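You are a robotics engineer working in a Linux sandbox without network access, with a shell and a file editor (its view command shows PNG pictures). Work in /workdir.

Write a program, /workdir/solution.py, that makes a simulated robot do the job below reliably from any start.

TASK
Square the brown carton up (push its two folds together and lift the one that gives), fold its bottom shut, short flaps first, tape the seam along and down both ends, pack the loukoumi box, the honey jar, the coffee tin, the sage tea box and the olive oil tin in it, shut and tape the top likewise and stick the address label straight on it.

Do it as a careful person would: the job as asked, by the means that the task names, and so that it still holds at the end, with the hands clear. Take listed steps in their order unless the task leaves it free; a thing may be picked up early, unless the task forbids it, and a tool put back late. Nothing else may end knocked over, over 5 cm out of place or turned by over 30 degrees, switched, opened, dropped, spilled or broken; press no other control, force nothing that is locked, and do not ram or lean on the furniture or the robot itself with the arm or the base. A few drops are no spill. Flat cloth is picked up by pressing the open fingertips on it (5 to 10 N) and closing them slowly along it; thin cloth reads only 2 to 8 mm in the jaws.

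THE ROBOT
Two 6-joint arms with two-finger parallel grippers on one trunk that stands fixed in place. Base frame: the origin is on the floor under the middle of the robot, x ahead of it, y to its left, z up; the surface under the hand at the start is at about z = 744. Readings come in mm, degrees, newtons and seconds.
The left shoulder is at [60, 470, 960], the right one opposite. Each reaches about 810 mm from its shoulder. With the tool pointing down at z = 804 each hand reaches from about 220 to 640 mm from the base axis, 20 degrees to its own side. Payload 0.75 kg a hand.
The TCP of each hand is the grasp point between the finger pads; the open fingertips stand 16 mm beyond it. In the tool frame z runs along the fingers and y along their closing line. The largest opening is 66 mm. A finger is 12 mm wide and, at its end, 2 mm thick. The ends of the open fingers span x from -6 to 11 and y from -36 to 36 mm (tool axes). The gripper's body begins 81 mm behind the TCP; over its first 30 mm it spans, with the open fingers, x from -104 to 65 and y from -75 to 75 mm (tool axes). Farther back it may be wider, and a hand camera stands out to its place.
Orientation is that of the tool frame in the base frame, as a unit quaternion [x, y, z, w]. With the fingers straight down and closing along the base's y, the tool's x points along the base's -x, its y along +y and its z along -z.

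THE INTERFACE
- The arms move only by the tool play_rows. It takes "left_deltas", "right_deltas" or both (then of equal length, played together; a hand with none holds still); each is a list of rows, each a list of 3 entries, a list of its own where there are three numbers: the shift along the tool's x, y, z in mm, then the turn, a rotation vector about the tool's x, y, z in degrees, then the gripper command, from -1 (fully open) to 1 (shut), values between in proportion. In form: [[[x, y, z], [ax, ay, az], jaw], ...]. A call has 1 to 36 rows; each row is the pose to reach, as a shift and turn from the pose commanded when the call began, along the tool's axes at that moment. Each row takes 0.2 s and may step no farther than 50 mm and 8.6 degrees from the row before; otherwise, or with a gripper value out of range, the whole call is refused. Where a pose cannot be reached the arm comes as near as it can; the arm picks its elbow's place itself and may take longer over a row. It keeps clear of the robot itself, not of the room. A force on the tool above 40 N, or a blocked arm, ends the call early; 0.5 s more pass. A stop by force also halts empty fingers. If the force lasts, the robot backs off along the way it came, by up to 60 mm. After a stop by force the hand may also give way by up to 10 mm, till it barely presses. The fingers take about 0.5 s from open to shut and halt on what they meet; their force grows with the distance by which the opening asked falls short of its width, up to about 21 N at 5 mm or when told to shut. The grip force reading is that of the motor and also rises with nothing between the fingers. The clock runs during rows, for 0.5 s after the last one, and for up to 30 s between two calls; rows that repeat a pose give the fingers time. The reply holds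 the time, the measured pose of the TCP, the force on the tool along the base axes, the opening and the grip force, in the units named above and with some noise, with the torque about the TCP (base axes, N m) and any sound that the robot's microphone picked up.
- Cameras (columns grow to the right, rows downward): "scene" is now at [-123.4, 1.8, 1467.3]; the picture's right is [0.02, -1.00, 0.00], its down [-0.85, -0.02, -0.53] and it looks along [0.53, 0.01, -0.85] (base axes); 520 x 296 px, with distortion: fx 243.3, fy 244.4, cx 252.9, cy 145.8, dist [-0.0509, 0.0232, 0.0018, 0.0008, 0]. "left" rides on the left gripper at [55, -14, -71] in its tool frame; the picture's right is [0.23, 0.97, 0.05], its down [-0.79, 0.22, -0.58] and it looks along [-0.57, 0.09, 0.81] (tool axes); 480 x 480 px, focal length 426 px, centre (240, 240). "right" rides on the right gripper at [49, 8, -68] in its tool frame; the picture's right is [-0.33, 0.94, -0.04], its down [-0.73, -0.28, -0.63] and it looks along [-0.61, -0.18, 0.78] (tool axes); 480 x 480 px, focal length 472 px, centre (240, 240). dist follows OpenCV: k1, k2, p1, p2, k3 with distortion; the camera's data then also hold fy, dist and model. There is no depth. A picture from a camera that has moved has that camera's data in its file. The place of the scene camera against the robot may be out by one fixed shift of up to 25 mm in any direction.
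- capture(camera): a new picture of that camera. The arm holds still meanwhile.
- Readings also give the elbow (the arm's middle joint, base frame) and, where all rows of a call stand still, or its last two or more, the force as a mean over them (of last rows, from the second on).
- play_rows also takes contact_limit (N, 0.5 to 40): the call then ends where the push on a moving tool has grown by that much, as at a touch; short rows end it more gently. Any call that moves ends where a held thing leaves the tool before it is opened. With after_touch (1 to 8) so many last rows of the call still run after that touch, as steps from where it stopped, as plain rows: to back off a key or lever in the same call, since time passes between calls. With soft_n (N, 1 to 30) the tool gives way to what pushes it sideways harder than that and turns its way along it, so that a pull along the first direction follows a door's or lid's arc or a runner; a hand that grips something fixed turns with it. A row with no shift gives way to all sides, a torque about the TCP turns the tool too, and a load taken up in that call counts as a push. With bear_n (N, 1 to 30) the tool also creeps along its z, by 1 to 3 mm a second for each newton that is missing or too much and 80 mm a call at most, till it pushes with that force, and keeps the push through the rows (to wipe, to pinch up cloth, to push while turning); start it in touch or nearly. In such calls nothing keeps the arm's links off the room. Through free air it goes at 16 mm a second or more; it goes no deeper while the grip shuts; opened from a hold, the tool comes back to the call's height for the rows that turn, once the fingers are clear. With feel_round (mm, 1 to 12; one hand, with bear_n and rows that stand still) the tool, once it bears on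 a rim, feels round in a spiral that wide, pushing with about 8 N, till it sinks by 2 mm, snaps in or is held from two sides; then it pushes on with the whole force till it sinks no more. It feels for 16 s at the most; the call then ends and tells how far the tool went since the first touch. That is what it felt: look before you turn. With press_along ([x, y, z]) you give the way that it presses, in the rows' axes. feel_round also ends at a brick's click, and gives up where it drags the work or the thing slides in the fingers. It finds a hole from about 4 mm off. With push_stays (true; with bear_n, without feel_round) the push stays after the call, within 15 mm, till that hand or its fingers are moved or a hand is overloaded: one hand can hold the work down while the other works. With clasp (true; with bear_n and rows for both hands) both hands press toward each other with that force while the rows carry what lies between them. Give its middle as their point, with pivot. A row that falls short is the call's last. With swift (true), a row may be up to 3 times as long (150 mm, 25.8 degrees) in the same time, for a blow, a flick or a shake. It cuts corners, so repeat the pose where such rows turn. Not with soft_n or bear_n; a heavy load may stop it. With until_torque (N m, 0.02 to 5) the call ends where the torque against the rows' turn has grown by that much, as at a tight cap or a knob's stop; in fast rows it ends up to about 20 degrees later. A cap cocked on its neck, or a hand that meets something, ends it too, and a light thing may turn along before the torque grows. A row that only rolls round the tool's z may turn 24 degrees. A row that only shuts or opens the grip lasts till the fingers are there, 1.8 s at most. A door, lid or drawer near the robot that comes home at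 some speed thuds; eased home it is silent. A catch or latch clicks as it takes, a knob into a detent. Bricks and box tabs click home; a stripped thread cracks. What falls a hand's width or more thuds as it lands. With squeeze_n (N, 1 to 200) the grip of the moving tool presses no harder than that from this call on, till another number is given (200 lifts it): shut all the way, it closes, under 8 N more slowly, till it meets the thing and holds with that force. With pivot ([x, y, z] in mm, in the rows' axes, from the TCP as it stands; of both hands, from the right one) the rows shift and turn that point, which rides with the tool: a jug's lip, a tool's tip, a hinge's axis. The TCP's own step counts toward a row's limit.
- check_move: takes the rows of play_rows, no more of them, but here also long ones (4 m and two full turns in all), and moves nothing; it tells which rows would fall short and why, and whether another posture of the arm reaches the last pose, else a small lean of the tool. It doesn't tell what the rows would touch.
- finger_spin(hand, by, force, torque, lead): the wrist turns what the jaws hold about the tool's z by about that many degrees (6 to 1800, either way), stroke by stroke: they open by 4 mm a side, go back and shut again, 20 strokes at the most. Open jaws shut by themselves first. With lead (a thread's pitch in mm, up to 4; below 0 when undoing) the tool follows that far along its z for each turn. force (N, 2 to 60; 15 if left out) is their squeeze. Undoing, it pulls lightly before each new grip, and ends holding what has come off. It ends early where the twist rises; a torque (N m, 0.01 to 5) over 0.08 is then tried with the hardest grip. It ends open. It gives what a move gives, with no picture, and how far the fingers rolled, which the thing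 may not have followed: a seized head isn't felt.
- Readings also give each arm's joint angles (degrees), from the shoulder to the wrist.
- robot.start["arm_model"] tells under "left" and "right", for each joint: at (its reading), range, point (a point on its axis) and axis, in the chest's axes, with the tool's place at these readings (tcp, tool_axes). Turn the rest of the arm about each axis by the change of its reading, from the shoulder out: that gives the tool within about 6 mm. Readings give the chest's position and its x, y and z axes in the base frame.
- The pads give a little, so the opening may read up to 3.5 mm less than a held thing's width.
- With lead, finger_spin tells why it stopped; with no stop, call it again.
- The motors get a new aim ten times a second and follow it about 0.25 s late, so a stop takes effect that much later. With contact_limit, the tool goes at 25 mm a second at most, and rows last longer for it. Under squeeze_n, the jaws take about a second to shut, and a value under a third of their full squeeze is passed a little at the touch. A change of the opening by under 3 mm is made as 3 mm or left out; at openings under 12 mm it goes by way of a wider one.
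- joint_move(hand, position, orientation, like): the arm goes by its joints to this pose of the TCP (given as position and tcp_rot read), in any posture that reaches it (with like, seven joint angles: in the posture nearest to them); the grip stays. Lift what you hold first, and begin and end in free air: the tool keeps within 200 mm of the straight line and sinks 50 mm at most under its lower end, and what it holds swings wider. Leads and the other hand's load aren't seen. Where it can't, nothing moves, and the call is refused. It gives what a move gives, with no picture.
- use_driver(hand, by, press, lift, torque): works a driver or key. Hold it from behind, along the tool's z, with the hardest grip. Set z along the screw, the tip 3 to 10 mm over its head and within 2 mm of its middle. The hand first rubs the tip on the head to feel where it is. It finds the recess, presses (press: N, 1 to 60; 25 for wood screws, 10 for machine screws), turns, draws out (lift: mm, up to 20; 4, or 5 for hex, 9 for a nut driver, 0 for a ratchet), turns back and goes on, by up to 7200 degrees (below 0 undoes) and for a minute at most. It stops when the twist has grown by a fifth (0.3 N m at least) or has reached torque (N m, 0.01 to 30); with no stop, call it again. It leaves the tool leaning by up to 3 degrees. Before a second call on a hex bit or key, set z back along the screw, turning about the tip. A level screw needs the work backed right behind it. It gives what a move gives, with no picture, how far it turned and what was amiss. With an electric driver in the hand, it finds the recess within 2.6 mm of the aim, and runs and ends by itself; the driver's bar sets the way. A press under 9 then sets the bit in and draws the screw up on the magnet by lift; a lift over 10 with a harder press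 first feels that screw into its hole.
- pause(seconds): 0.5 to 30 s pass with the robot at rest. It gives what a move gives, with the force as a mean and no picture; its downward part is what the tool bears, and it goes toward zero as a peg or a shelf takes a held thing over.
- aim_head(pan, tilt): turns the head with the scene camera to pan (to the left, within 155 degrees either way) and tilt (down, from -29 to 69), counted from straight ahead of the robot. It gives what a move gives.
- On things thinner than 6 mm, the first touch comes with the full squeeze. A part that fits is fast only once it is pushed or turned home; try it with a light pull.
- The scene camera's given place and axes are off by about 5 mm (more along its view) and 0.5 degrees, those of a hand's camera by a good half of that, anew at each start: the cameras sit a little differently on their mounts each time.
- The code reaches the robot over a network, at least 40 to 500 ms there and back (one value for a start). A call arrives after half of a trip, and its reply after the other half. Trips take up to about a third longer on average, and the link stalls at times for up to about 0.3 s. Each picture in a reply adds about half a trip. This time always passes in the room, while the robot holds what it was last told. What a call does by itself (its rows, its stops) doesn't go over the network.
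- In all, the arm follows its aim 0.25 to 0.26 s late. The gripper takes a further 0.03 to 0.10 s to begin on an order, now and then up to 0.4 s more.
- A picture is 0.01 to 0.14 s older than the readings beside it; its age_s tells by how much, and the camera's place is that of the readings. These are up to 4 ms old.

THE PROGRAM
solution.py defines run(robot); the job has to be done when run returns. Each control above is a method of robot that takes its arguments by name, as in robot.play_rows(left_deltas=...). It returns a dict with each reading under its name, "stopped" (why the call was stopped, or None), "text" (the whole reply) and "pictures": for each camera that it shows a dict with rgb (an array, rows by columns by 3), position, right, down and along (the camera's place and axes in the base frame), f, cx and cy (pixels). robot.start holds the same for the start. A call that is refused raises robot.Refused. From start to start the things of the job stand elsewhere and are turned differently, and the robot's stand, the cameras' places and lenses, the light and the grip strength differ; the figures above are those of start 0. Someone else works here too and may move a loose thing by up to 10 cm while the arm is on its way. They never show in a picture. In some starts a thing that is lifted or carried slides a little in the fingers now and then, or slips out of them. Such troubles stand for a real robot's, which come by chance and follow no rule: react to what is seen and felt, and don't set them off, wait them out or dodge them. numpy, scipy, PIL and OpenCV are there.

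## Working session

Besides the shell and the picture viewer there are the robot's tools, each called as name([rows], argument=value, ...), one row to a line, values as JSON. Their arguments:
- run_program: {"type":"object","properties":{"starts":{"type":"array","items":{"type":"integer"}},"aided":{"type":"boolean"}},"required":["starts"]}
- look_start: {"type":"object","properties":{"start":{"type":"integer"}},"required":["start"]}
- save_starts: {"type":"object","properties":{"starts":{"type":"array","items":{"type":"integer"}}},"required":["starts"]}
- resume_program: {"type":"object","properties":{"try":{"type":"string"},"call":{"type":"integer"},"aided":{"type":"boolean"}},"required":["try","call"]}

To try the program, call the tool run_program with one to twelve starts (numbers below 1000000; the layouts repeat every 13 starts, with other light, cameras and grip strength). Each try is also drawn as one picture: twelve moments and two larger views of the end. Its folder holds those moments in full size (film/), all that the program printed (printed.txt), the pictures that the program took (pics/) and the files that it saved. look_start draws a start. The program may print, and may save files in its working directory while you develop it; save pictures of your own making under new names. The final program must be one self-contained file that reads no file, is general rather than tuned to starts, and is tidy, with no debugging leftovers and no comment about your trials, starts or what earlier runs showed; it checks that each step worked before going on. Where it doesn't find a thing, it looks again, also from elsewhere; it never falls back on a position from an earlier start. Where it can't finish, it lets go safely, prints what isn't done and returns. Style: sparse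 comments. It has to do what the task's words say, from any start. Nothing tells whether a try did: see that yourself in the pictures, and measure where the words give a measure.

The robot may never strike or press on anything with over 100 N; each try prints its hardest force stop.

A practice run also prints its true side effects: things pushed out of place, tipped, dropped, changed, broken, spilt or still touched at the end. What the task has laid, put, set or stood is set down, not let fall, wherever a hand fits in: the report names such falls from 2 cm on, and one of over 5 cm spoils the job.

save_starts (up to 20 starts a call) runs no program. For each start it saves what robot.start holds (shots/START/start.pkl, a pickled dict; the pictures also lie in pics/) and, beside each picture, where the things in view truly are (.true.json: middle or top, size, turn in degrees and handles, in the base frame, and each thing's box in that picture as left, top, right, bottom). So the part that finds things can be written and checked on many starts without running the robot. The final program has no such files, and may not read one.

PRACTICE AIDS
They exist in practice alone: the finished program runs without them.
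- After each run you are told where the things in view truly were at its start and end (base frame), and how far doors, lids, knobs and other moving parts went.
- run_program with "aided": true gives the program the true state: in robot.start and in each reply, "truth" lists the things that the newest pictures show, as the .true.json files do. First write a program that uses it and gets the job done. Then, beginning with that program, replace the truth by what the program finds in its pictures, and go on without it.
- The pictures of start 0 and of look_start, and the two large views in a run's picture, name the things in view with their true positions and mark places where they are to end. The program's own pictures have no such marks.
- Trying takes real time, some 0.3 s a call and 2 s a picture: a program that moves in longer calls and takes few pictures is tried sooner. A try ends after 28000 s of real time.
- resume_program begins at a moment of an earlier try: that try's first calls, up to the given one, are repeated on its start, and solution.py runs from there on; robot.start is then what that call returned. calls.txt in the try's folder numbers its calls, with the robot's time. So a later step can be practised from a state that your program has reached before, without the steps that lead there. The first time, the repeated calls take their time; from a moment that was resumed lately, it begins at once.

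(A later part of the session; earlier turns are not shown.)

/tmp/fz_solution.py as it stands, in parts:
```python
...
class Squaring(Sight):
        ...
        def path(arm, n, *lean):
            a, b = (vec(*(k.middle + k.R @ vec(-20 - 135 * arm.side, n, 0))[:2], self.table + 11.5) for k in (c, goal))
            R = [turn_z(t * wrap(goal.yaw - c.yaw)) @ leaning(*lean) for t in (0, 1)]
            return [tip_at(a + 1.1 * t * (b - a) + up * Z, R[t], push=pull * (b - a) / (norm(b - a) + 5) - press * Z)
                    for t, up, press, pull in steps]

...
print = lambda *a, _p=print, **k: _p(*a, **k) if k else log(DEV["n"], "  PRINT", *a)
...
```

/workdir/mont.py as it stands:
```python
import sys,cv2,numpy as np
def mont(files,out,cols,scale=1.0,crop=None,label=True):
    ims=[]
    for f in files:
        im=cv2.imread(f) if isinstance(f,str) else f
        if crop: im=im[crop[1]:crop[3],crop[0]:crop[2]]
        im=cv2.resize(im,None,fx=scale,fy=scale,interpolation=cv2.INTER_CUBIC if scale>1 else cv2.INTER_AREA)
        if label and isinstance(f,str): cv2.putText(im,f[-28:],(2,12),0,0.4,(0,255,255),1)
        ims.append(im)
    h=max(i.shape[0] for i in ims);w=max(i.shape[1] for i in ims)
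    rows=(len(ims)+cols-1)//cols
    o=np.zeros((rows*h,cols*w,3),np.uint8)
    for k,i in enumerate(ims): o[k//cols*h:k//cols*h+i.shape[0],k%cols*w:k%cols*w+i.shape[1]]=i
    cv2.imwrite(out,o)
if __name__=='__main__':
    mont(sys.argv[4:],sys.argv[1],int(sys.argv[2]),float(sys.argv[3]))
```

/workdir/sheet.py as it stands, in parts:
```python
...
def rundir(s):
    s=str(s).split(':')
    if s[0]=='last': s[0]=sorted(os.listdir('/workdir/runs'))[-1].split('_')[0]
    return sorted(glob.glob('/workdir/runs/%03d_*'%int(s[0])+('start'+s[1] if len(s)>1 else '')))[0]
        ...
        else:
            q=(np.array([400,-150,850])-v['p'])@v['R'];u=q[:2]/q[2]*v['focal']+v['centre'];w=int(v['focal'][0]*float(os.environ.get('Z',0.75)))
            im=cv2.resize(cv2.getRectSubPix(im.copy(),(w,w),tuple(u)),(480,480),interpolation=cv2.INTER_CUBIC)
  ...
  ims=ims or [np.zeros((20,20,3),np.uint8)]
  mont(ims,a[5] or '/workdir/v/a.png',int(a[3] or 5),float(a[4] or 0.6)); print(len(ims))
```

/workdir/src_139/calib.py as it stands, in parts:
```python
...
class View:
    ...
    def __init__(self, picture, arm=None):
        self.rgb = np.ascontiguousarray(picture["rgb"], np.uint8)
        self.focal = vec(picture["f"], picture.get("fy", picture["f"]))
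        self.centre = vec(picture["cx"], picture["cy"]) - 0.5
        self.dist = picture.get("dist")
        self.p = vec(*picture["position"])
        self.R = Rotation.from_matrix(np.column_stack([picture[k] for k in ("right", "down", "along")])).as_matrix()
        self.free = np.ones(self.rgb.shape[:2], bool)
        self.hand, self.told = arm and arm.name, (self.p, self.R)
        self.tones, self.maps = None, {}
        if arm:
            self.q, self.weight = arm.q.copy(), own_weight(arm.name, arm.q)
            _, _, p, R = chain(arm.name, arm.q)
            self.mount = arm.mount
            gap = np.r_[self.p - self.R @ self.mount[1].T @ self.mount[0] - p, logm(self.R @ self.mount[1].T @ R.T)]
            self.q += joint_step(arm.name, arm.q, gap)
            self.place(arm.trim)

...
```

View /workdir/runs/140_start228/film.png

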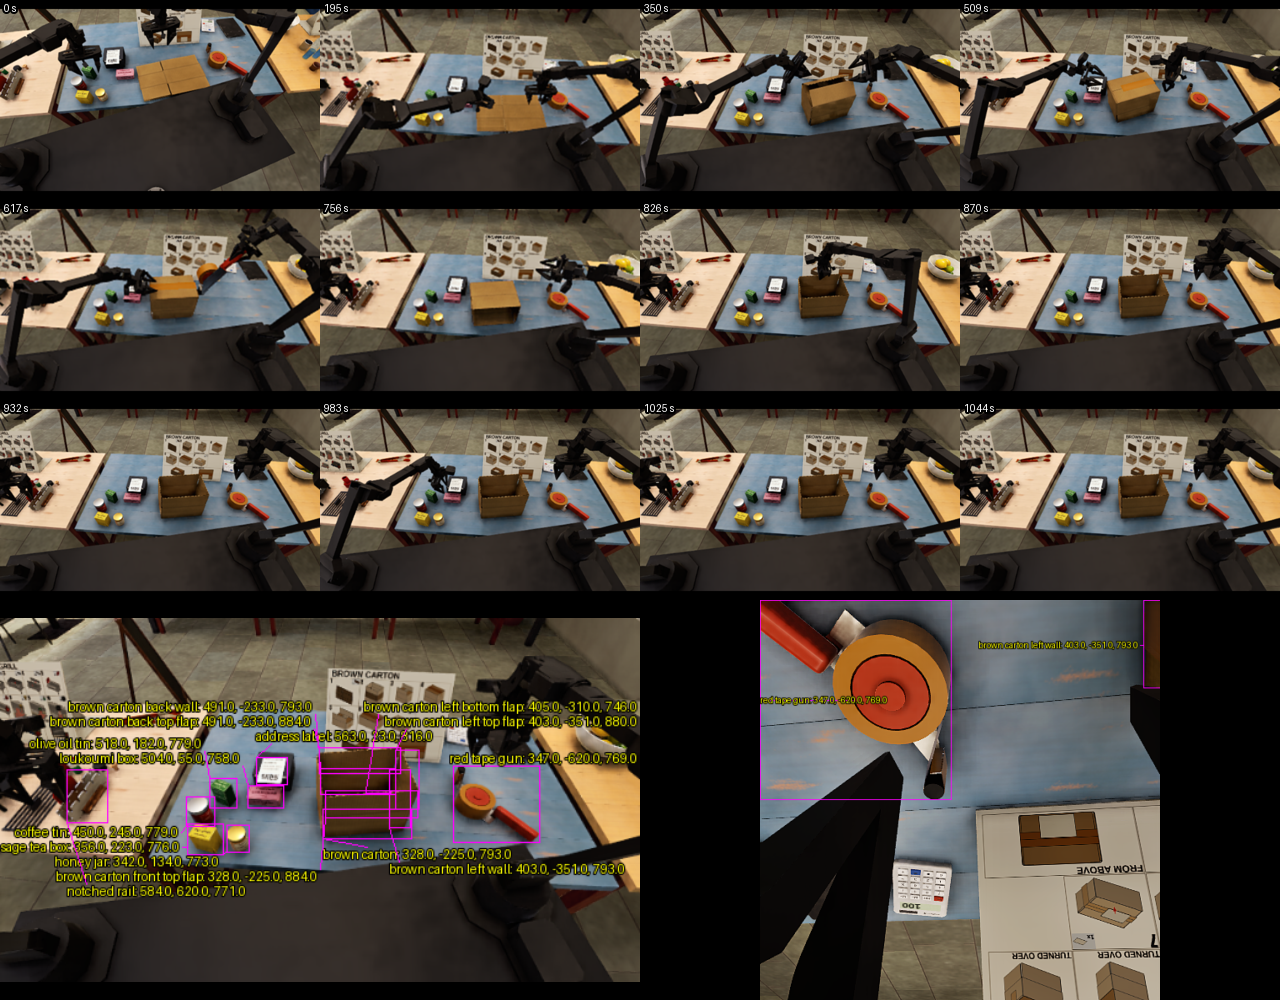

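View /workdir/runs/140_start222/film.png

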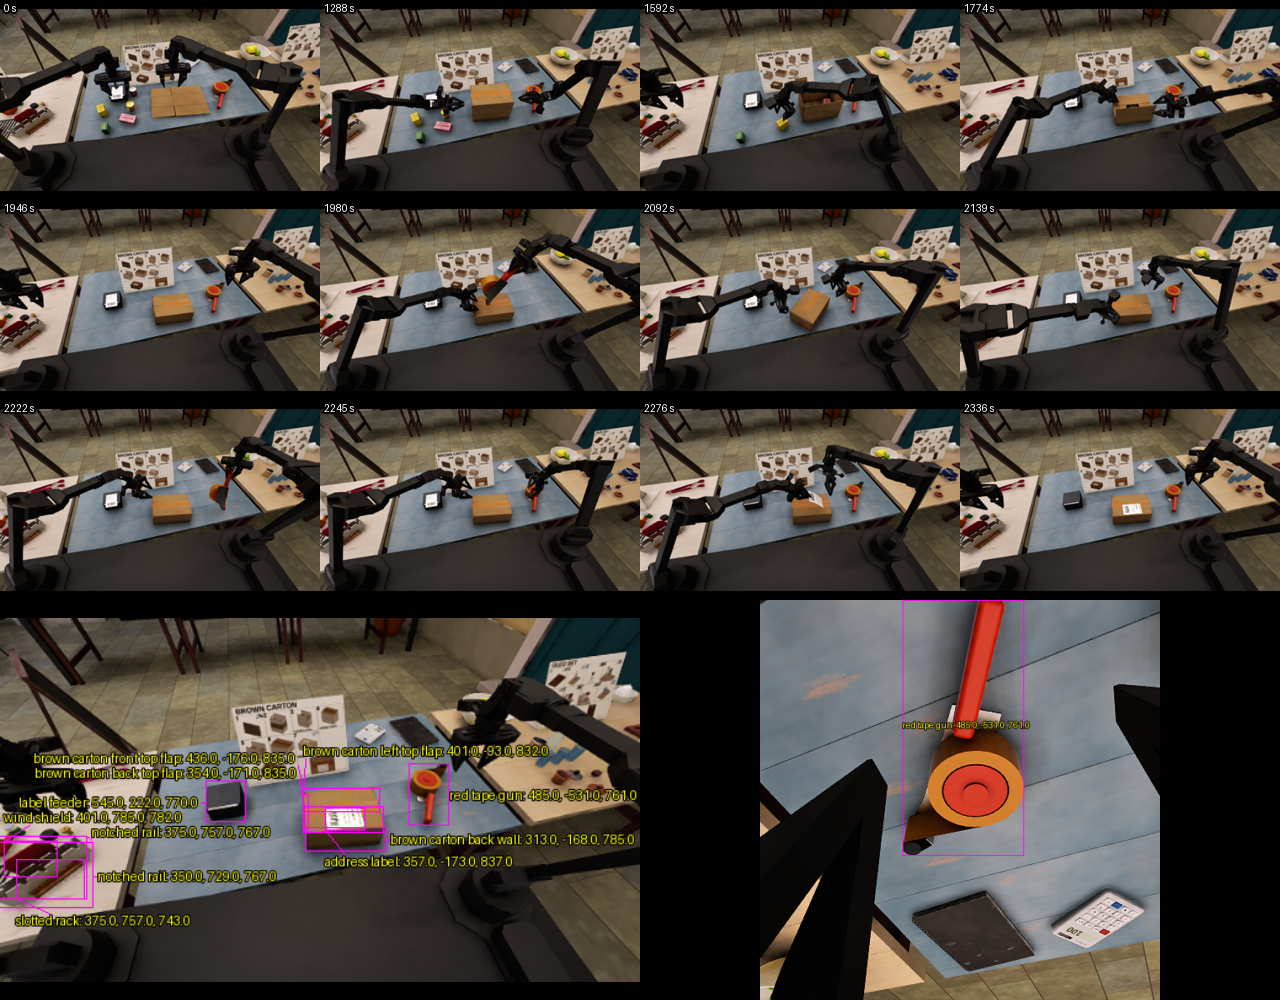

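```bash
cd /workdir && cat > pp.py <<'E'
"""pp.py RUN:start cols scale n... : pictures of a final run by call number (no n: list)"""
import sys,cv2,numpy as np,os,glob,json
from mont import mont
from sheet import rundir
d=rundir(sys.argv[1]);F=sorted(glob.glob(d+'/pics/*.png'),key=lambda f:int(os.path.basename(f).split('_')[0]))[3:]
C=[l.split() for l in open(d+'/calls.txt') if l.split()[-1]=='capture'];P={int(c[0]):(f,float(c[1])) for c,f in zip(C,F)}
if sys.argv[2]=='l':
    print(*[f"{n}{f.split('_')[-1][0]}@{t:.0f}" for n,(f,t) in P.items() if int(sys.argv[3])<=n<=int(sys.argv[4])]);sys.exit()
ims=[]
for n in map(int,sys.argv[4:]):
    n=min(P,key=lambda k:abs(k-n));f=P[n][0];im=cv2.imread(f);j=json.load(open(f[:-3]+'json'));R=np.column_stack([j[k] for k in('right','down','along')])
    if 'scene' not in f: im=np.rot90(im,int(np.round(np.degrees(np.arctan2(R[2,0],-R[2,1]))/90))).copy()
    else:
        q=(np.array(eval(os.environ.get('AT','[400,-150,850]')))-j['position'])@R;u=q[:2]/q[2]*j['f']+[j['cx'],j['cy']];w=int(j['f']*float(os.environ.get('Z',0.75)))
        im=cv2.resize(cv2.getRectSubPix(im.copy(),(w,w),tuple(u)),(480,480),interpolation=cv2.INTER_CUBIC)
    im=(255*(im/255.)**0.75).astype(np.uint8);cv2.putText(im,str(n),(3,26),0,1,(0,255,255),2);ims.append(im)
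mont(ims,'/workdir/v/a.png',int(sys.argv[2]),float(sys.argv[3]))
E
python3 pp.py 140:222 l 140 560; ls runs/140_start222 runs/140_start222/film
```

```text
141s@382 142l@382 143r@382 146s@390 148s@398 149l@398 150s@399 152r@403 153s@404 159s@417 160r@418 162s@421 164s@425 165l@426 167s@432 168r@433 186s@477 187r@478 192s@492 195s@502 196l@502 197r@503 203l@519 205r@524 208s@533 209s@534 211r@537 212s@538 218s@551 219r@552 221s@557 223s@561 224l@562 226s@568 227r@568 245s@613 246r@614 251s@628 253s@633 254l@634 255r@634 261l@650 263r@655 266s@664 267s@665 269r@668 270s@668 281l@690 283r@694 286s@704 287s@705 289r@708 290s@708 296s@723 297r@723 299s@728 301s@732 302l@733 304s@740 305r@741 323s@785 324r@786 329s@800 331s@805 332l@805 333r@806 336s@839 339s@849 340l@849 341r@850 344s@857 346s@865 347l@865 348r@866 351s@873 354s@883 355l@883 356r@884 359s@890 361s@898 362l@899 363r@899 364s@900 367r@908 368s@908 374s@922 375r@923 377s@929 379s@933 380l@934 382s@940 383r@941 401s@985 402r@985 407s@1000 409s@1005 410l@1006 411r@1006 417l@1023 419r@1029 422s@1041 423s@1042 425r@1045 426s@1045 432s@1059 433r@1059 435s@1066 437s@1070 438l@1070 440s@1077 441r@1077 459s@1121 460r@1122 465s@1136 467s@1142 468l@1142 469r@1142 475l@1159 477r@1166 480s@1176 481s@1177 483r@1180 484s@1180 490s@1194 491r@1195 493s@1201 495s@1205 496l@1205 498s@1212 499r@1213 517s@1256 518r@1257 523s@1271 526s@1279 527l@1280 528r@1280 531s@1288 534s@1302 535l@1302 536r@1303 540s@1327 545s@1344 546r@1344 549s@1348 550r@1348 551s@1348 552r@1349 553s@1349 556s@1359 558l@1361
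runs/140_start222:
calls.txt
film
film.png
pics
printed.txt
solution.py

runs/140_start222/film:
00_0s.png
01_1288s.png
02_1592s.png
03_1774s.png
04_1946s.png
05_1980s.png
06_2092s.png
07_2139s.png
08_2222s.png
09_2245s.png
10_2276s.png
11_2336s.png
```

```bash
cd /workdir && python3 pp.py 140:222 4 0.75 197 255 333 411 469 528 195 409
```

```text
(no output)
```

View /workdir/v/a.png

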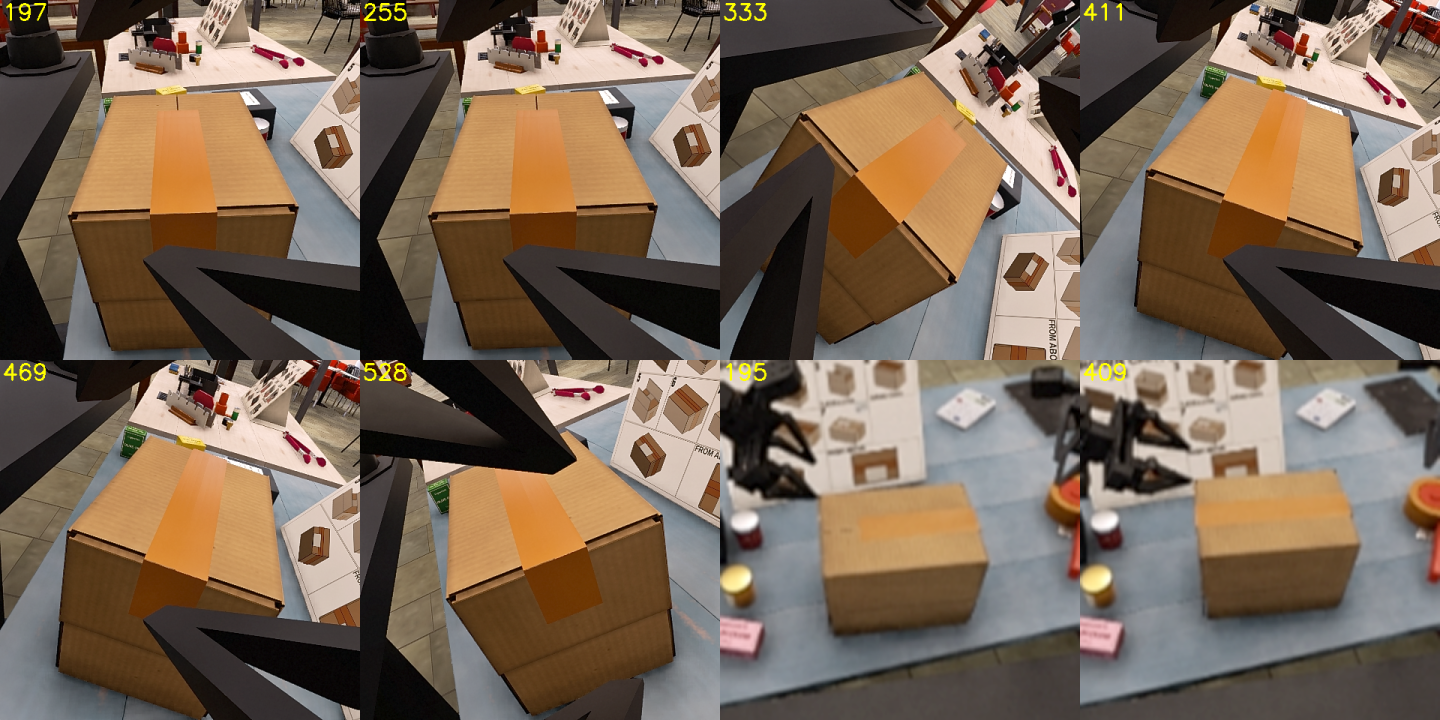

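```bash
cd /workdir && python3 pp.py 140:224 l 135 230; sed -n '150,200p' runs/140_start224/calls.txt | awk '{printf "%s:%s%s ", $1, $2, substr($4,1,1)}'; echo; sed -n '266,280p' runs/140_start222/calls.txt | awk '{printf "%s:%s%s ", $1, $2, substr($4,1,1)}'; echo; for f in runs/{09,10,11,12}[0-9]_*/log.txt; do awk -v f=$(echo $f | cut -d/ -f2) '/^== /{if($3!="seek"&&$3!="let_go"){s=$3;n=$2}} /!!.*held thing/{if(s=="lay_strip")print f, s, $1-n, $0}' $f; done | cut -c1-110; ls runs/{09,10,11,12}[0-9]_*/log.txt | xargs grep -c '^== .*lay_strip' | awk -F: '{s+=$2}END{print s, "strips"}'
```

```text
135l@379 136r@380 139s@389 141s@397 142l@398 143s@398 145r@404 146s@405 159l@438 161r@445 164s@456 165s@458 166s@458 168r@464 170r@467 173r@480 174s@481 180s@497 181r@497 183s@504 185s@508 186l@508 196l@538 198r@546 201s@557 202s@558 203s@559 205r@567 207r@571 210l@589 212l@594 214r@607 216r@612 218r@617 225l@648 228r@658
150:414.9p 151:416.1j 152:417.6p 153:420.6p 154:421.7j 155:423.4p 156:429.1p 157:433.1p 158:437.4p 159:437.8c 160:444.8p 161:445.2c 162:449.7p 163:455.9p 164:456.3c 165:457.8c 166:458.4c 167:463.3p 168:463.7c 169:466.6p 170:467.1c 171:470.2p 172:479.9p 173:480.2c 174:480.8c 175:482.8p 176:484.5p 177:487.2p 178:492.2p 179:496.3p 180:496.6c 181:497.2c 182:503.2p 183:503.6c 184:507.5p 185:507.9c 186:508.5c 187:515.8p 188:516.9j 189:519.0p 190:522.5p 191:523.6j 192:525.3p 193:531.4p 194:533.8p 195:538.1p 196:538.5c 197:545.3p 198:545.7c 199:550.1p 200:556.7p 
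266:663.9c 267:665.1c 268:667.7p 269:668.0c 270:668.4c 271:670.2p 272:671.8p 273:674.4p 274:676.8p 275:677.8j 276:679.2p 277:680.2j 278:681.8p 279:685.1p 280:689.3p 
099_start32 lay_strip 22 535   !! stopped in row 36 (right hand): the held thing left the tool; the commanded 
112_start180 lay_strip 7 238   !! stopped in row 10 (right hand): the held thing left the tool; the commanded 
112_start185 lay_strip 7 165   !! stopped in row 12 (right hand): the held thing left the tool; the commanded 
115_start186 lay_strip 8 151   !! stopped in row 9 (right hand): the held thing left the tool; the commanded p
121_start164 lay_strip 8 575   !! stopped in row 11 (right hand): the held thing left the tool; the commanded 
121_start169 lay_strip 39 266   !! stopped in row 35 (right hand): the held thing left the tool; the commanded
305 strips
```

```bash
cd /workdir && wc -l src/*.py && ls runs | tail -12 && cat src/job.py
```

```text
   148 src/calib.py
   113 src/carton.py
   178 src/dev.py
    96 src/dev0.py
   331 src/fit.py
   238 src/job.py
   149 src/kin.py
   122 src/label.py
   216 src/motion.py
   195 src/pack.py
   243 src/plan.py
   146 src/shut.py
   318 src/sight.py
   140 src/square.py
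   162 src/tape.py
   125 src/turn.py
  2920 total
138_start217
138_start218
138_start219
138_start220
140_start221
140_start222
140_start223
140_start224
140_start225
140_start227
140_start228
140_start233


class Job(Labelling):
    def attempt(self, step, *args, tries=6):
        """Does the step, anew after a mishap.

        Where it finds no room, the hands may pass closer to things; where a mishap recurs, they take other paths."""
        mishaps = self.mishaps = []
        self.lenience = self.whim = 0
        while True:
            try:
                if mishaps:
                    self.let_go()
                    self.find_carton()
                return step(*args)
            except Trouble as why:
                mishaps.append(re.sub(r"\d", "", str(why)))
                if len(mishaps) == tries:
                    raise
                print(f"Once more, as {why}.")
                self.lenience += 3 * mishaps[-1].startswith("there is no")
                self.whim += 2 * (mishaps[-1] in mishaps[:-1] and "slipped" not in mishaps[-1])

    def let_go(self):
        """Puts back what the hands hold, but for the label, and takes them out of the way."""
        boxes = [box for c in self.carton_states() for box in c.boxes()]
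        for arm in self.arms:
            if arm.load and arm.width > 2:
                self.withdraw(arm, boxes)
                self.put_gun_back()
            arm.load, arm.push_at, arm.held = 0.0, np.zeros(3), label_balls(self.label if arm is self.left else None)
            if not arm.held:
                self.jaws(arm, jaw_for(arm.width + 12), squeeze_n=200)
            self.withdraw(arm, boxes)
        self.gun = None
        for arm in self.arms:
            self.park(arm, boxes, None if arm.held else OPEN)

    def find_things(self):
        self.survey()
        for name in THINGS:
            if name not in self.things:
                self.attempt(self.seek, name, tries=3)

    def best_place(self, places, steps, fair, patience=40):
        """Of these places, each with a cost, the one at which the steps can be done best."""
        found = []
        for cost, place in sorted(places, key=lambda place: place[0])[:10 * patience]:
            if len(found) >= patience or any(merit > fair - cost for merit, _ in found):
                break
            with suppress(Trouble):
                rehearsal = Rehearsal(self, self.carton)
                steps(rehearsal, place)
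                found.append((rehearsal.merit - cost, place))
        expect(found, "there is no room to work on the carton")
        self.rating = max(found, key=lambda f: f[0])
        return self.rating[1]

    def free_slide(self, goal):
        """Whether the carton can be slid there without meeting anything."""
        c = self.carton
        rim = np.vstack([b.rim() for b in c.boxes()]) - c.middle
        path = np.array([c.middle + t * (goal.middle - c.middle) + rim @ turn_z(t * wrap(goal.yaw - c.yaw)).T
                         for t in np.linspace(0, 1, 5)])
        gaps = np.array([distance(path, [b]).min(1) for b in self.obstacles() if b is not PLATFORM])
        return (gaps >= np.minimum(gaps[:, :1] - 1, 15)).all() and path[-1, :, 0].min() > 165

    def place_for_squaring(self):
        c, places = self.carton, []
        for dx, dy, yaw in product(range(-140, 141, 20), range(-120, 121, 20), (c.yaw, -84, -93, -102)):
            k = c.moved(c.middle + vec(dx, dy, 0), turn_z(yaw - c.yaw))
            stretch = norm(k.p - 120 * k.R[:, 0] - shoulder("left"))
            feet = [k.p + k.R @ vec(s, -55, 0) for s in (-130, 80, 290)]
            if stretch < 740 and all(self.table_at(p) > 8 for p in feet) and self.free_slide(k):
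                away = np.hypot(dx, dy) + 3 * abs(yaw - c.yaw)
                places.append((1.5 * (away > 0) + 0.015 * away + 0.05 * max(stretch - 660, 0) + 0.1 * abs(yaw + 92), k))

        def steps(job, place):
            job.carton = place
            job.unfold()
            job.lock()
            if not np.allclose(place.p, c.p):
                self.plan_drag(place)

        return self.best_place(places, steps, -15.5)

    def at_best_spot(self, steps, near=(390, -160), patience=4):
        """Does the steps at the spot for the standing carton where they go best."""
        spots = []
        for x, y in product(range(340, 541, 25), range(-100, -301, -25)):
            p = vec(x, y, self.table + 30)
            room, edge = distance(p, sum(self.room.values(), [])), self.table_at(p)
            if edge > 95:
                spots.append((0.05 * norm(p[:2] - near) + 0.3 * max(180 - room, 0) + 0.15 * max(145 - edge, 0), p))
        return steps(self, self.attempt(self.best_place, spots, steps, 0, patience))

    def square_up(self):
        for _ in range(5 * (self.carton.opening < 10)):
            goal = self.place_for_squaring()
            if np.allclose(goal.p, self.carton.p):
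                break
            self.drag(goal)
        if self.carton.opening < 68:
            self.unfold()
            self.lock()

    def fold(self, spot):
        if self.carton.lying:
            self.stand_up(spot)
            self.fold_left_flap()
            self.let_go_of_flap()
        else:
            self.place(spot)
        if self.carton.head[FRONT] < 42:
            self.fold_flaps()
        expect(all(self.carton.head > vec(30, 60, 30, 60)), "the flaps are not all folded in")

    def tape(self, spot, slack):
        """The farther to the right the carton stands, the more it is turned to spare the right wrist."""
        spare = max(-175 - spot[1], 0) / 12 + self.lenience
        self.place(spot, max(slack - 3 * spare, 10), FACING - spare)
        self.lay_strip()

    def turn_over(self, spot):
        if self.carton.stand > 100:
            self.place(spot, 35)
            self.lay_over()

    def set_upright(self, spot):
        if self.carton.lying:
            self.stand_up(spot)
            self.let_go_of_flap()
        self.place(spot, 30)

    def pack_at(self, spot, name):
        self.see_carton()
        self.place(spot, 30)
        self.pack(name)

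    def shut(self, spot):
        self.attempt(self.fold, spot)
        self.attempt(self.tape, spot, 30)

    def tape_other_end(self, spot):
        self.carton = self.carton.half_turned()
        self.attempt(self.tape, spot, 12)
        self.attempt(self.turn_over, spot)

    def fill(self, spot):
        self.attempt(self.set_upright, spot)
        for name in GOODS:
            self.attempt(self.pack_at, spot, name)
        self.clasp = max(self.clasp, 11)

    def address(self, spot):
        self.attempt(self.place, spot)
        self.attempt(self.press_label, self.attempt(self.lay_label), tries=3)


class Rehearsal(Job):
    """Plans the steps without moving, to rate a place for the carton."""

    leeway = 0.0

    def __init__(self, job, carton):
        vars(self).update(vars(job), carton=carton, room=dict(job.room), things=dict(job.things), moved=set(),
                          merit=0.0, ratings={})
        self.left, self.right = self.arms = copy(job.left), copy(job.right)
        for arm in self.arms:
            self.travel(arm, arm.solve(vec(330, 480 * arm.side, 1040), DOWN))

    def attempt(self, step, *args, **how):
        return step(*args)

    def choose(self, *args, **how):
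        ways, q = super().choose(*args, **how)
        self.ratings[tuple(q[0])] = self.rating[0] - 1.5
        self.merit += how.get("here", False) * self.rating[0]
        return ways, q

    def travel(self, arm, goal, boxes=(), jaw=None, pace=1.0):
        self.merit += self.ratings.get(tuple(goal), 0)
        _, _, p, R = chain(arm.name, goal)
        way = Way(p + arm.trim[6:9], R, arm.aim.jaw if jaw is None else jaw)
        self.play({arm: [(way, goal, arm.trail, (p, R))]}, {})

    def play(self, rows, options):
        for arm, r in rows.items():
            arm.aim, arm.aim_q, arm.trail, arm.sent = r[-1]
            arm.p, arm.R, arm.width = arm.aim.p, arm.aim.R, 33 * (1 - arm.aim.jaw)

    def grasp(self, arm, name, width, *args):
        self.jaws(arm, jaw_for(width))

    def see_carton(self, *args, **how):
        return self.carton

    def see_thing(self, name):
        return self.note(self.things[name])

    def confirm(self, *args):
        return np.zeros(3)

    def see_gun(self):
        self.hang_gun(*hanging(*USUAL_HANG))

    def see_label(self, *args):
        return np.zeros(3), 0.0

    def check_carton(self, *args):
        pass

    resume = check_thing = check_strip = check_carton
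    spy = check_strip  # DEV


STEPS = {"finding the things": Job.find_things,
         "squaring the carton up": lambda job: job.attempt(job.square_up),
         "shutting and taping its bottom": lambda job: job.at_best_spot(Job.shut),
         "taping the bottom's other end": lambda job: job.at_best_spot(Job.tape_other_end),
         "packing": lambda job: job.at_best_spot(Job.fill, (420, -230), 1),
         "shutting and taping its top": lambda job: job.at_best_spot(Job.shut),
         "taping the top's other end": lambda job: job.at_best_spot(Job.tape_other_end),
         "sticking the label on straight": lambda job: job.at_best_spot(Job.address, job.carton.middle[:2])}


def run(robot):
    job, to_do = Job(robot), list(STEPS)
    try:
        while to_do:
            STEPS[to_do[0]](job)
            del to_do[0]
    except Exception as why:
        print(f"Stopped, as {why}. Not done: {', '.join(to_do)}.")
        job.label = None
    for _ in range(3):
        with suppress(Trouble):
            return job.let_go()
```

```bash
cd /workdir && cat src/tape.py
```

```text
# ---------------------------------------------------------------- taping

class Taping(Shutting):
    def gun_path(self, place, inward, first, swing):
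        """Up from a place of the gun till it hangs from the jaws, and down; it turns in them, its nose on the table.

        The jaws cannot hold it out far, so on the way down its nose skims the table as it tilts."""
        p, R = self.gun or hanging(*USUAL_HANG)
        nose = vec(*place.p[:2], self.table) + gun_axes(place) @ (HANDLE - 29 * Z) + turn_z(place.yaw) @ vec(200, 0, 29)
        near = inward * unit((shoulder("right") - place.p) * [1, 1, 0])
        hold, tip = vec(-186 - first / 3, 0, 8 - first / 11), (p + R @ NOSE)[[2, 0]]
        up = ((85, 0, 0, first, 0), (40, 0, 0, first, 0), (0, 0, 0, first, 0), (80, 0, 0, (first + 45) / 2, swing / 2),
              (156, 0, 0, 45, swing), (206, 0, .4, 28, swing), (246, 0, 1, 0, swing))
        down = [(norm(tip) * cosd(slant) + gap - (HANDLE + hold)[2], norm(tip) * sind(slant) - 175, share,
                 slant + heading(tip), swing)
                for slant, gap, share in ((18, 30, .6), (21, 6, .5), (30, 1, .4), (39, -3, .3))]
        down += [(95, 22, .15, (first + 50) / 2, swing / 2), (2, 0, 0, first, 0)]
        return [Way(nose + turn_z(place.yaw + turn) @ (hold + vec(-draw, 0, height)) + share * near,
                    leaning(tilt, place.yaw + turn, place.toppled))
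                for height, draw, share, tilt, turn in (*up, *down)]

    def tip_gun(self, gun):
        """Tips a gun that has come to stand on its edge back onto its plate."""
        arm, R, boxes = self.right, gun_axes(gun), self.carton.boxes()
        hub, standing = gun.p + R @ vec(35, 8.5, 0), self.room.pop(GUN)
        options = [[tip_at(hub + out * R[:, 2] + up * Z, leaning(tilt, heading(-R[:, 2]) + skew, roll))
                    for out, up in ((60, 110), (60, 30), (26, 30), (-25, 48), (-25, 110))]
                   for tilt, skew, roll in product((20, 35), (0, 40, -40), range(0, 360, 45))]
        ways = self.approach(arm, options, [boxes + standing] * 2 + [boxes] * 3, jaw_for(14))
        self.moved.add(GUN)
        self.move(arm, *ways, step=7)
        expect(self.see_thing(GUN).toppled % 180 == 0, "the tape gun still stands on its edge")

    def take_gun(self):
        """A gun that has slipped out is taken up where it lies, but still goes back to the place it had."""
        if self.see_thing(GUN).toppled % 180:
            self.tip_gun(self.things[GUN])
        arm, gun, lying = self.right, self.things[GUN], self.room.pop(GUN)
        home = self.gun_home or gun
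        turn = wrap(gun.yaw + gun.toppled - home.yaw)
        swings, turns = ((0, 20, -20, 45, -45), (turn % 360, turn % -360)) if gun.toppled else ((0, 20, -20), [turn])
        kinds, options = grid((0, 50, 100, 160, -50), (45, 35, 25, 12, 0), swings, turns), []
        for *hold, turn in kinds:
            stops = [home.at(home.p, home.yaw + share * turn) for share in (0.75, 0.5, 0.25, 0) if self.gun_home]
            options.append(self.gun_path(gun, *hold)[:7] + [self.gun_path(stop, *hold)[6] for stop in stops]
                           + self.gun_path(home, *hold)[7:])
        costs = np.abs(kinds[:, :3] - [0, 30, 0]) @ [0.02, 0.07, 0.15]
        planned, q = self.choose(arm, options, self.carton.boxes(), 66, costs)
        self.gun_hold = kinds[options.index(planned), :3]
        self.travel(arm, q[0], self.carton.boxes() + lying, OPEN)
        self.confirm(arm, gun, 16)
        ways, self.things[GUN] = self.gun_path(self.things[GUN], *self.gun_hold), gun
        self.move(arm, ways[1], step=12, free=True)
        self.move(arm, ways[2], step=10)
        self.grasp(arm, "tape gun", 22, 5)
        arm.load, arm.load_at, self.gun_home = 2.0, vec(-40, 16, 40), home
        self.move(arm, ways[3], planned[4], step=8)
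        arm.load, arm.load_at = 3.5, vec(0, 16, 125)
        self.move(arm, *planned[5:-6], step=12)
        self.see_gun()

    def gun_way(self, roller, lean, toward, push=NO_PUSH):
        """The roller at this place, its axis level, the handle leaning toward a heading."""
        p, R = self.gun
        go = turn_z(toward)[:, 0]
        axis = np.cross(Z, go)
        tool = rot(axis, lean) @ np.column_stack([-Z, -go, axis]) @ R.T
        self.right.push_at = p + R @ ROLLER
        return Way(roller - tool @ self.right.push_at, tool, push=push)

    def swing_gun(self, roller, lean):
        """Brings the roller over the carton with the gun hanging all the way."""
        (p, R), aim, c = self.gun, self.right.aim, self.carton
        nose, _, axis = (aim.R @ R).T
        go = unit(np.cross(axis, Z))
        now = np.r_[aim.p + aim.R @ (p + R @ ROLLER), np.degrees(np.arctan2(-nose @ go, -nose[2])), heading(go)]
        goal = np.r_[roller, lean, now[4] + wrap(c.yaw - now[4])]
        vias = [goal + np.r_[c.R @ vec(s, 10, n), -less, 0]
                for s, n, less in product((170, 230), (0, -50, -100), (10, 25))]
        options = [[self.gun_way(g[:3], *g[3:]) for leg in ((now, via), (via, goal)) for g in np.linspace(*leg, 6)[1:]]
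                   for via in vias]
        ways, _ = self.choose(self.right, options, c.boxes(), least=-8, here=True)
        self.move(self.right, *ways, step=18, turn=4, free=True)

    def put_gun_back(self):
        arm, home, nearer = self.right, self.gun_home, vec(0, 60, 120, 200)
        self.move(arm, self.gun_path(home, *self.gun_hold)[6], step=14, turn=4)
        with suppress(Trouble):
            self.see_gun()
        options = [self.gun_path(home, *self.gun_hold + by * X)[7:] for by in nearer]
        ways, _ = self.choose(arm, options, costs=0.05 * nearer, room=-np.inf, least=-np.inf, here=True)
        self.move(arm, *ways[:2], step=12, turn=3)
        arm.load, arm.load_at = 2.0, vec(-40, 16, 40)
        self.move(arm, *ways[2:], step=8)
        arm.load, arm.push_at, arm.held = 0.0, np.zeros(3), []
        self.things[GUN], self.gun, self.gun_home = home, None, None
        self.jaws(arm, OPEN)
        self.move(arm, back(ways[-1], 0, 98))
        self.see_thing(GUN)

    def hold_seam(self):
        c, arm = self.carton, self.left
        kinds = grid((45, 60, 68), (0, 12, 25), (0, 180))
        options = [[tip_at(c.middle + (55 + up) * Z - (90 - 33 * sind(skew)) * c.R[:, 0],
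                           leaning(tilt, c.yaw + skew, roll), push=-push * Z)
                    for up, push in ((80, 0), (40, 0), (0, 4), (0, 12))] for tilt, skew, roll in kinds]
        shut = c.folded(90, 90, 90)
        boxes = [c.boxes(), [], [], touched(shut.boxes(), 60)]
        ways = self.approach(arm, options, boxes, OPEN, costs=0.25 * kinds[:, 1], room=8, least=-2)
        self.check_carton()
        self.move(arm, *ways, step=8)
        self.carton = shut
        c = self.see_carton()
        expect(abs((arm.tip - c.middle) @ c.across) < 20, "the left hand does not hold both flaps down")

    def lay_strip(self):
        """Tape from beyond the seam's middle to its right end and down that wall."""
        self.take_gun()
        self.hold_seam()
        c, arm = self.carton, self.right
        a, top = c.R[:, 0], c.middle + 64.5 * Z
        self.swing_gun(top - 40 * a + 35 * Z, 38)
        self.see_gun()

        def way(s, z, lean, down=0, against=0):
            return self.gun_way(top + s * a + z * Z, lean, c.yaw, -down * Z - against * a)

        def roll(*steps):
            self.move(arm, *[way(*step) for step in steps], step=6, turn=4)

        leans = vec(88, 85, 82, 79)
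        options = [[way(128, -1, 52), way(134, -26, lean), way(120, -60, lean)] for lean in leans]
        ways, _ = self.choose(arm, options, costs=88 - leans, mate=False, here=True)
        lean, level, wall = leans[options.index(ways)], 0, 134
        roll((-40, 4, 38))
        for s in (-40, -40, -38, 0, 122):
            roll((s, level, 37.2 - s / 54, 7))
            level -= np.clip(1.3 * (arm.aim.p - arm.p)[2], -1, 3) * (s < 100)
        self.spy()
        roll((128, level / 2 - 1, 52, 4, 1), (137, -8, 74, 1, 1), (139, -26, lean, 1))
        for z in (-26, -28, -39, -50, -60):
            roll((wall, z, lean, 1, 6.5))
            wall -= np.clip(1.3 * (arm.aim.p - arm.p) @ a, -1, 6)
        self.debug(lean, wall, level)
        self.spy()
        roll((160, -59, lean - 5), (175, -60, 30), (235, -45, 15))
        self.move(self.left, back(self.left.aim, 0, 15), back(self.left.aim, 40, 80))
        self.put_gun_back()
        self.check_strip()

    def check_strip(self):
        c = self.carton
        self.face(self.right, c.middle + c.R @ vec(300, -200, 0), c.middle + c.R @ vec(80, -45, 0), c.boxes())
        self.see_carton()
        patches = [(range(s, s + 40, 3), [-52.5], side * np.arange(5, 11)) for s in (-20, 65) for side in (1, -1)]
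        patches.append(([124], range(-33, -20, 2), range(-8, 9, 2)))
        warmth = [self.contrast(grid(s, z, n), grid(s, z, (-62, -54, -46, 46, 54, 62)), [1, -0.5, 0])
                  for s, z, n in patches]
        self.debug(100 * vec(*warmth))
        expect(min(warmth) > 0.035, "the tape does not lie along the seam and down the end")
```

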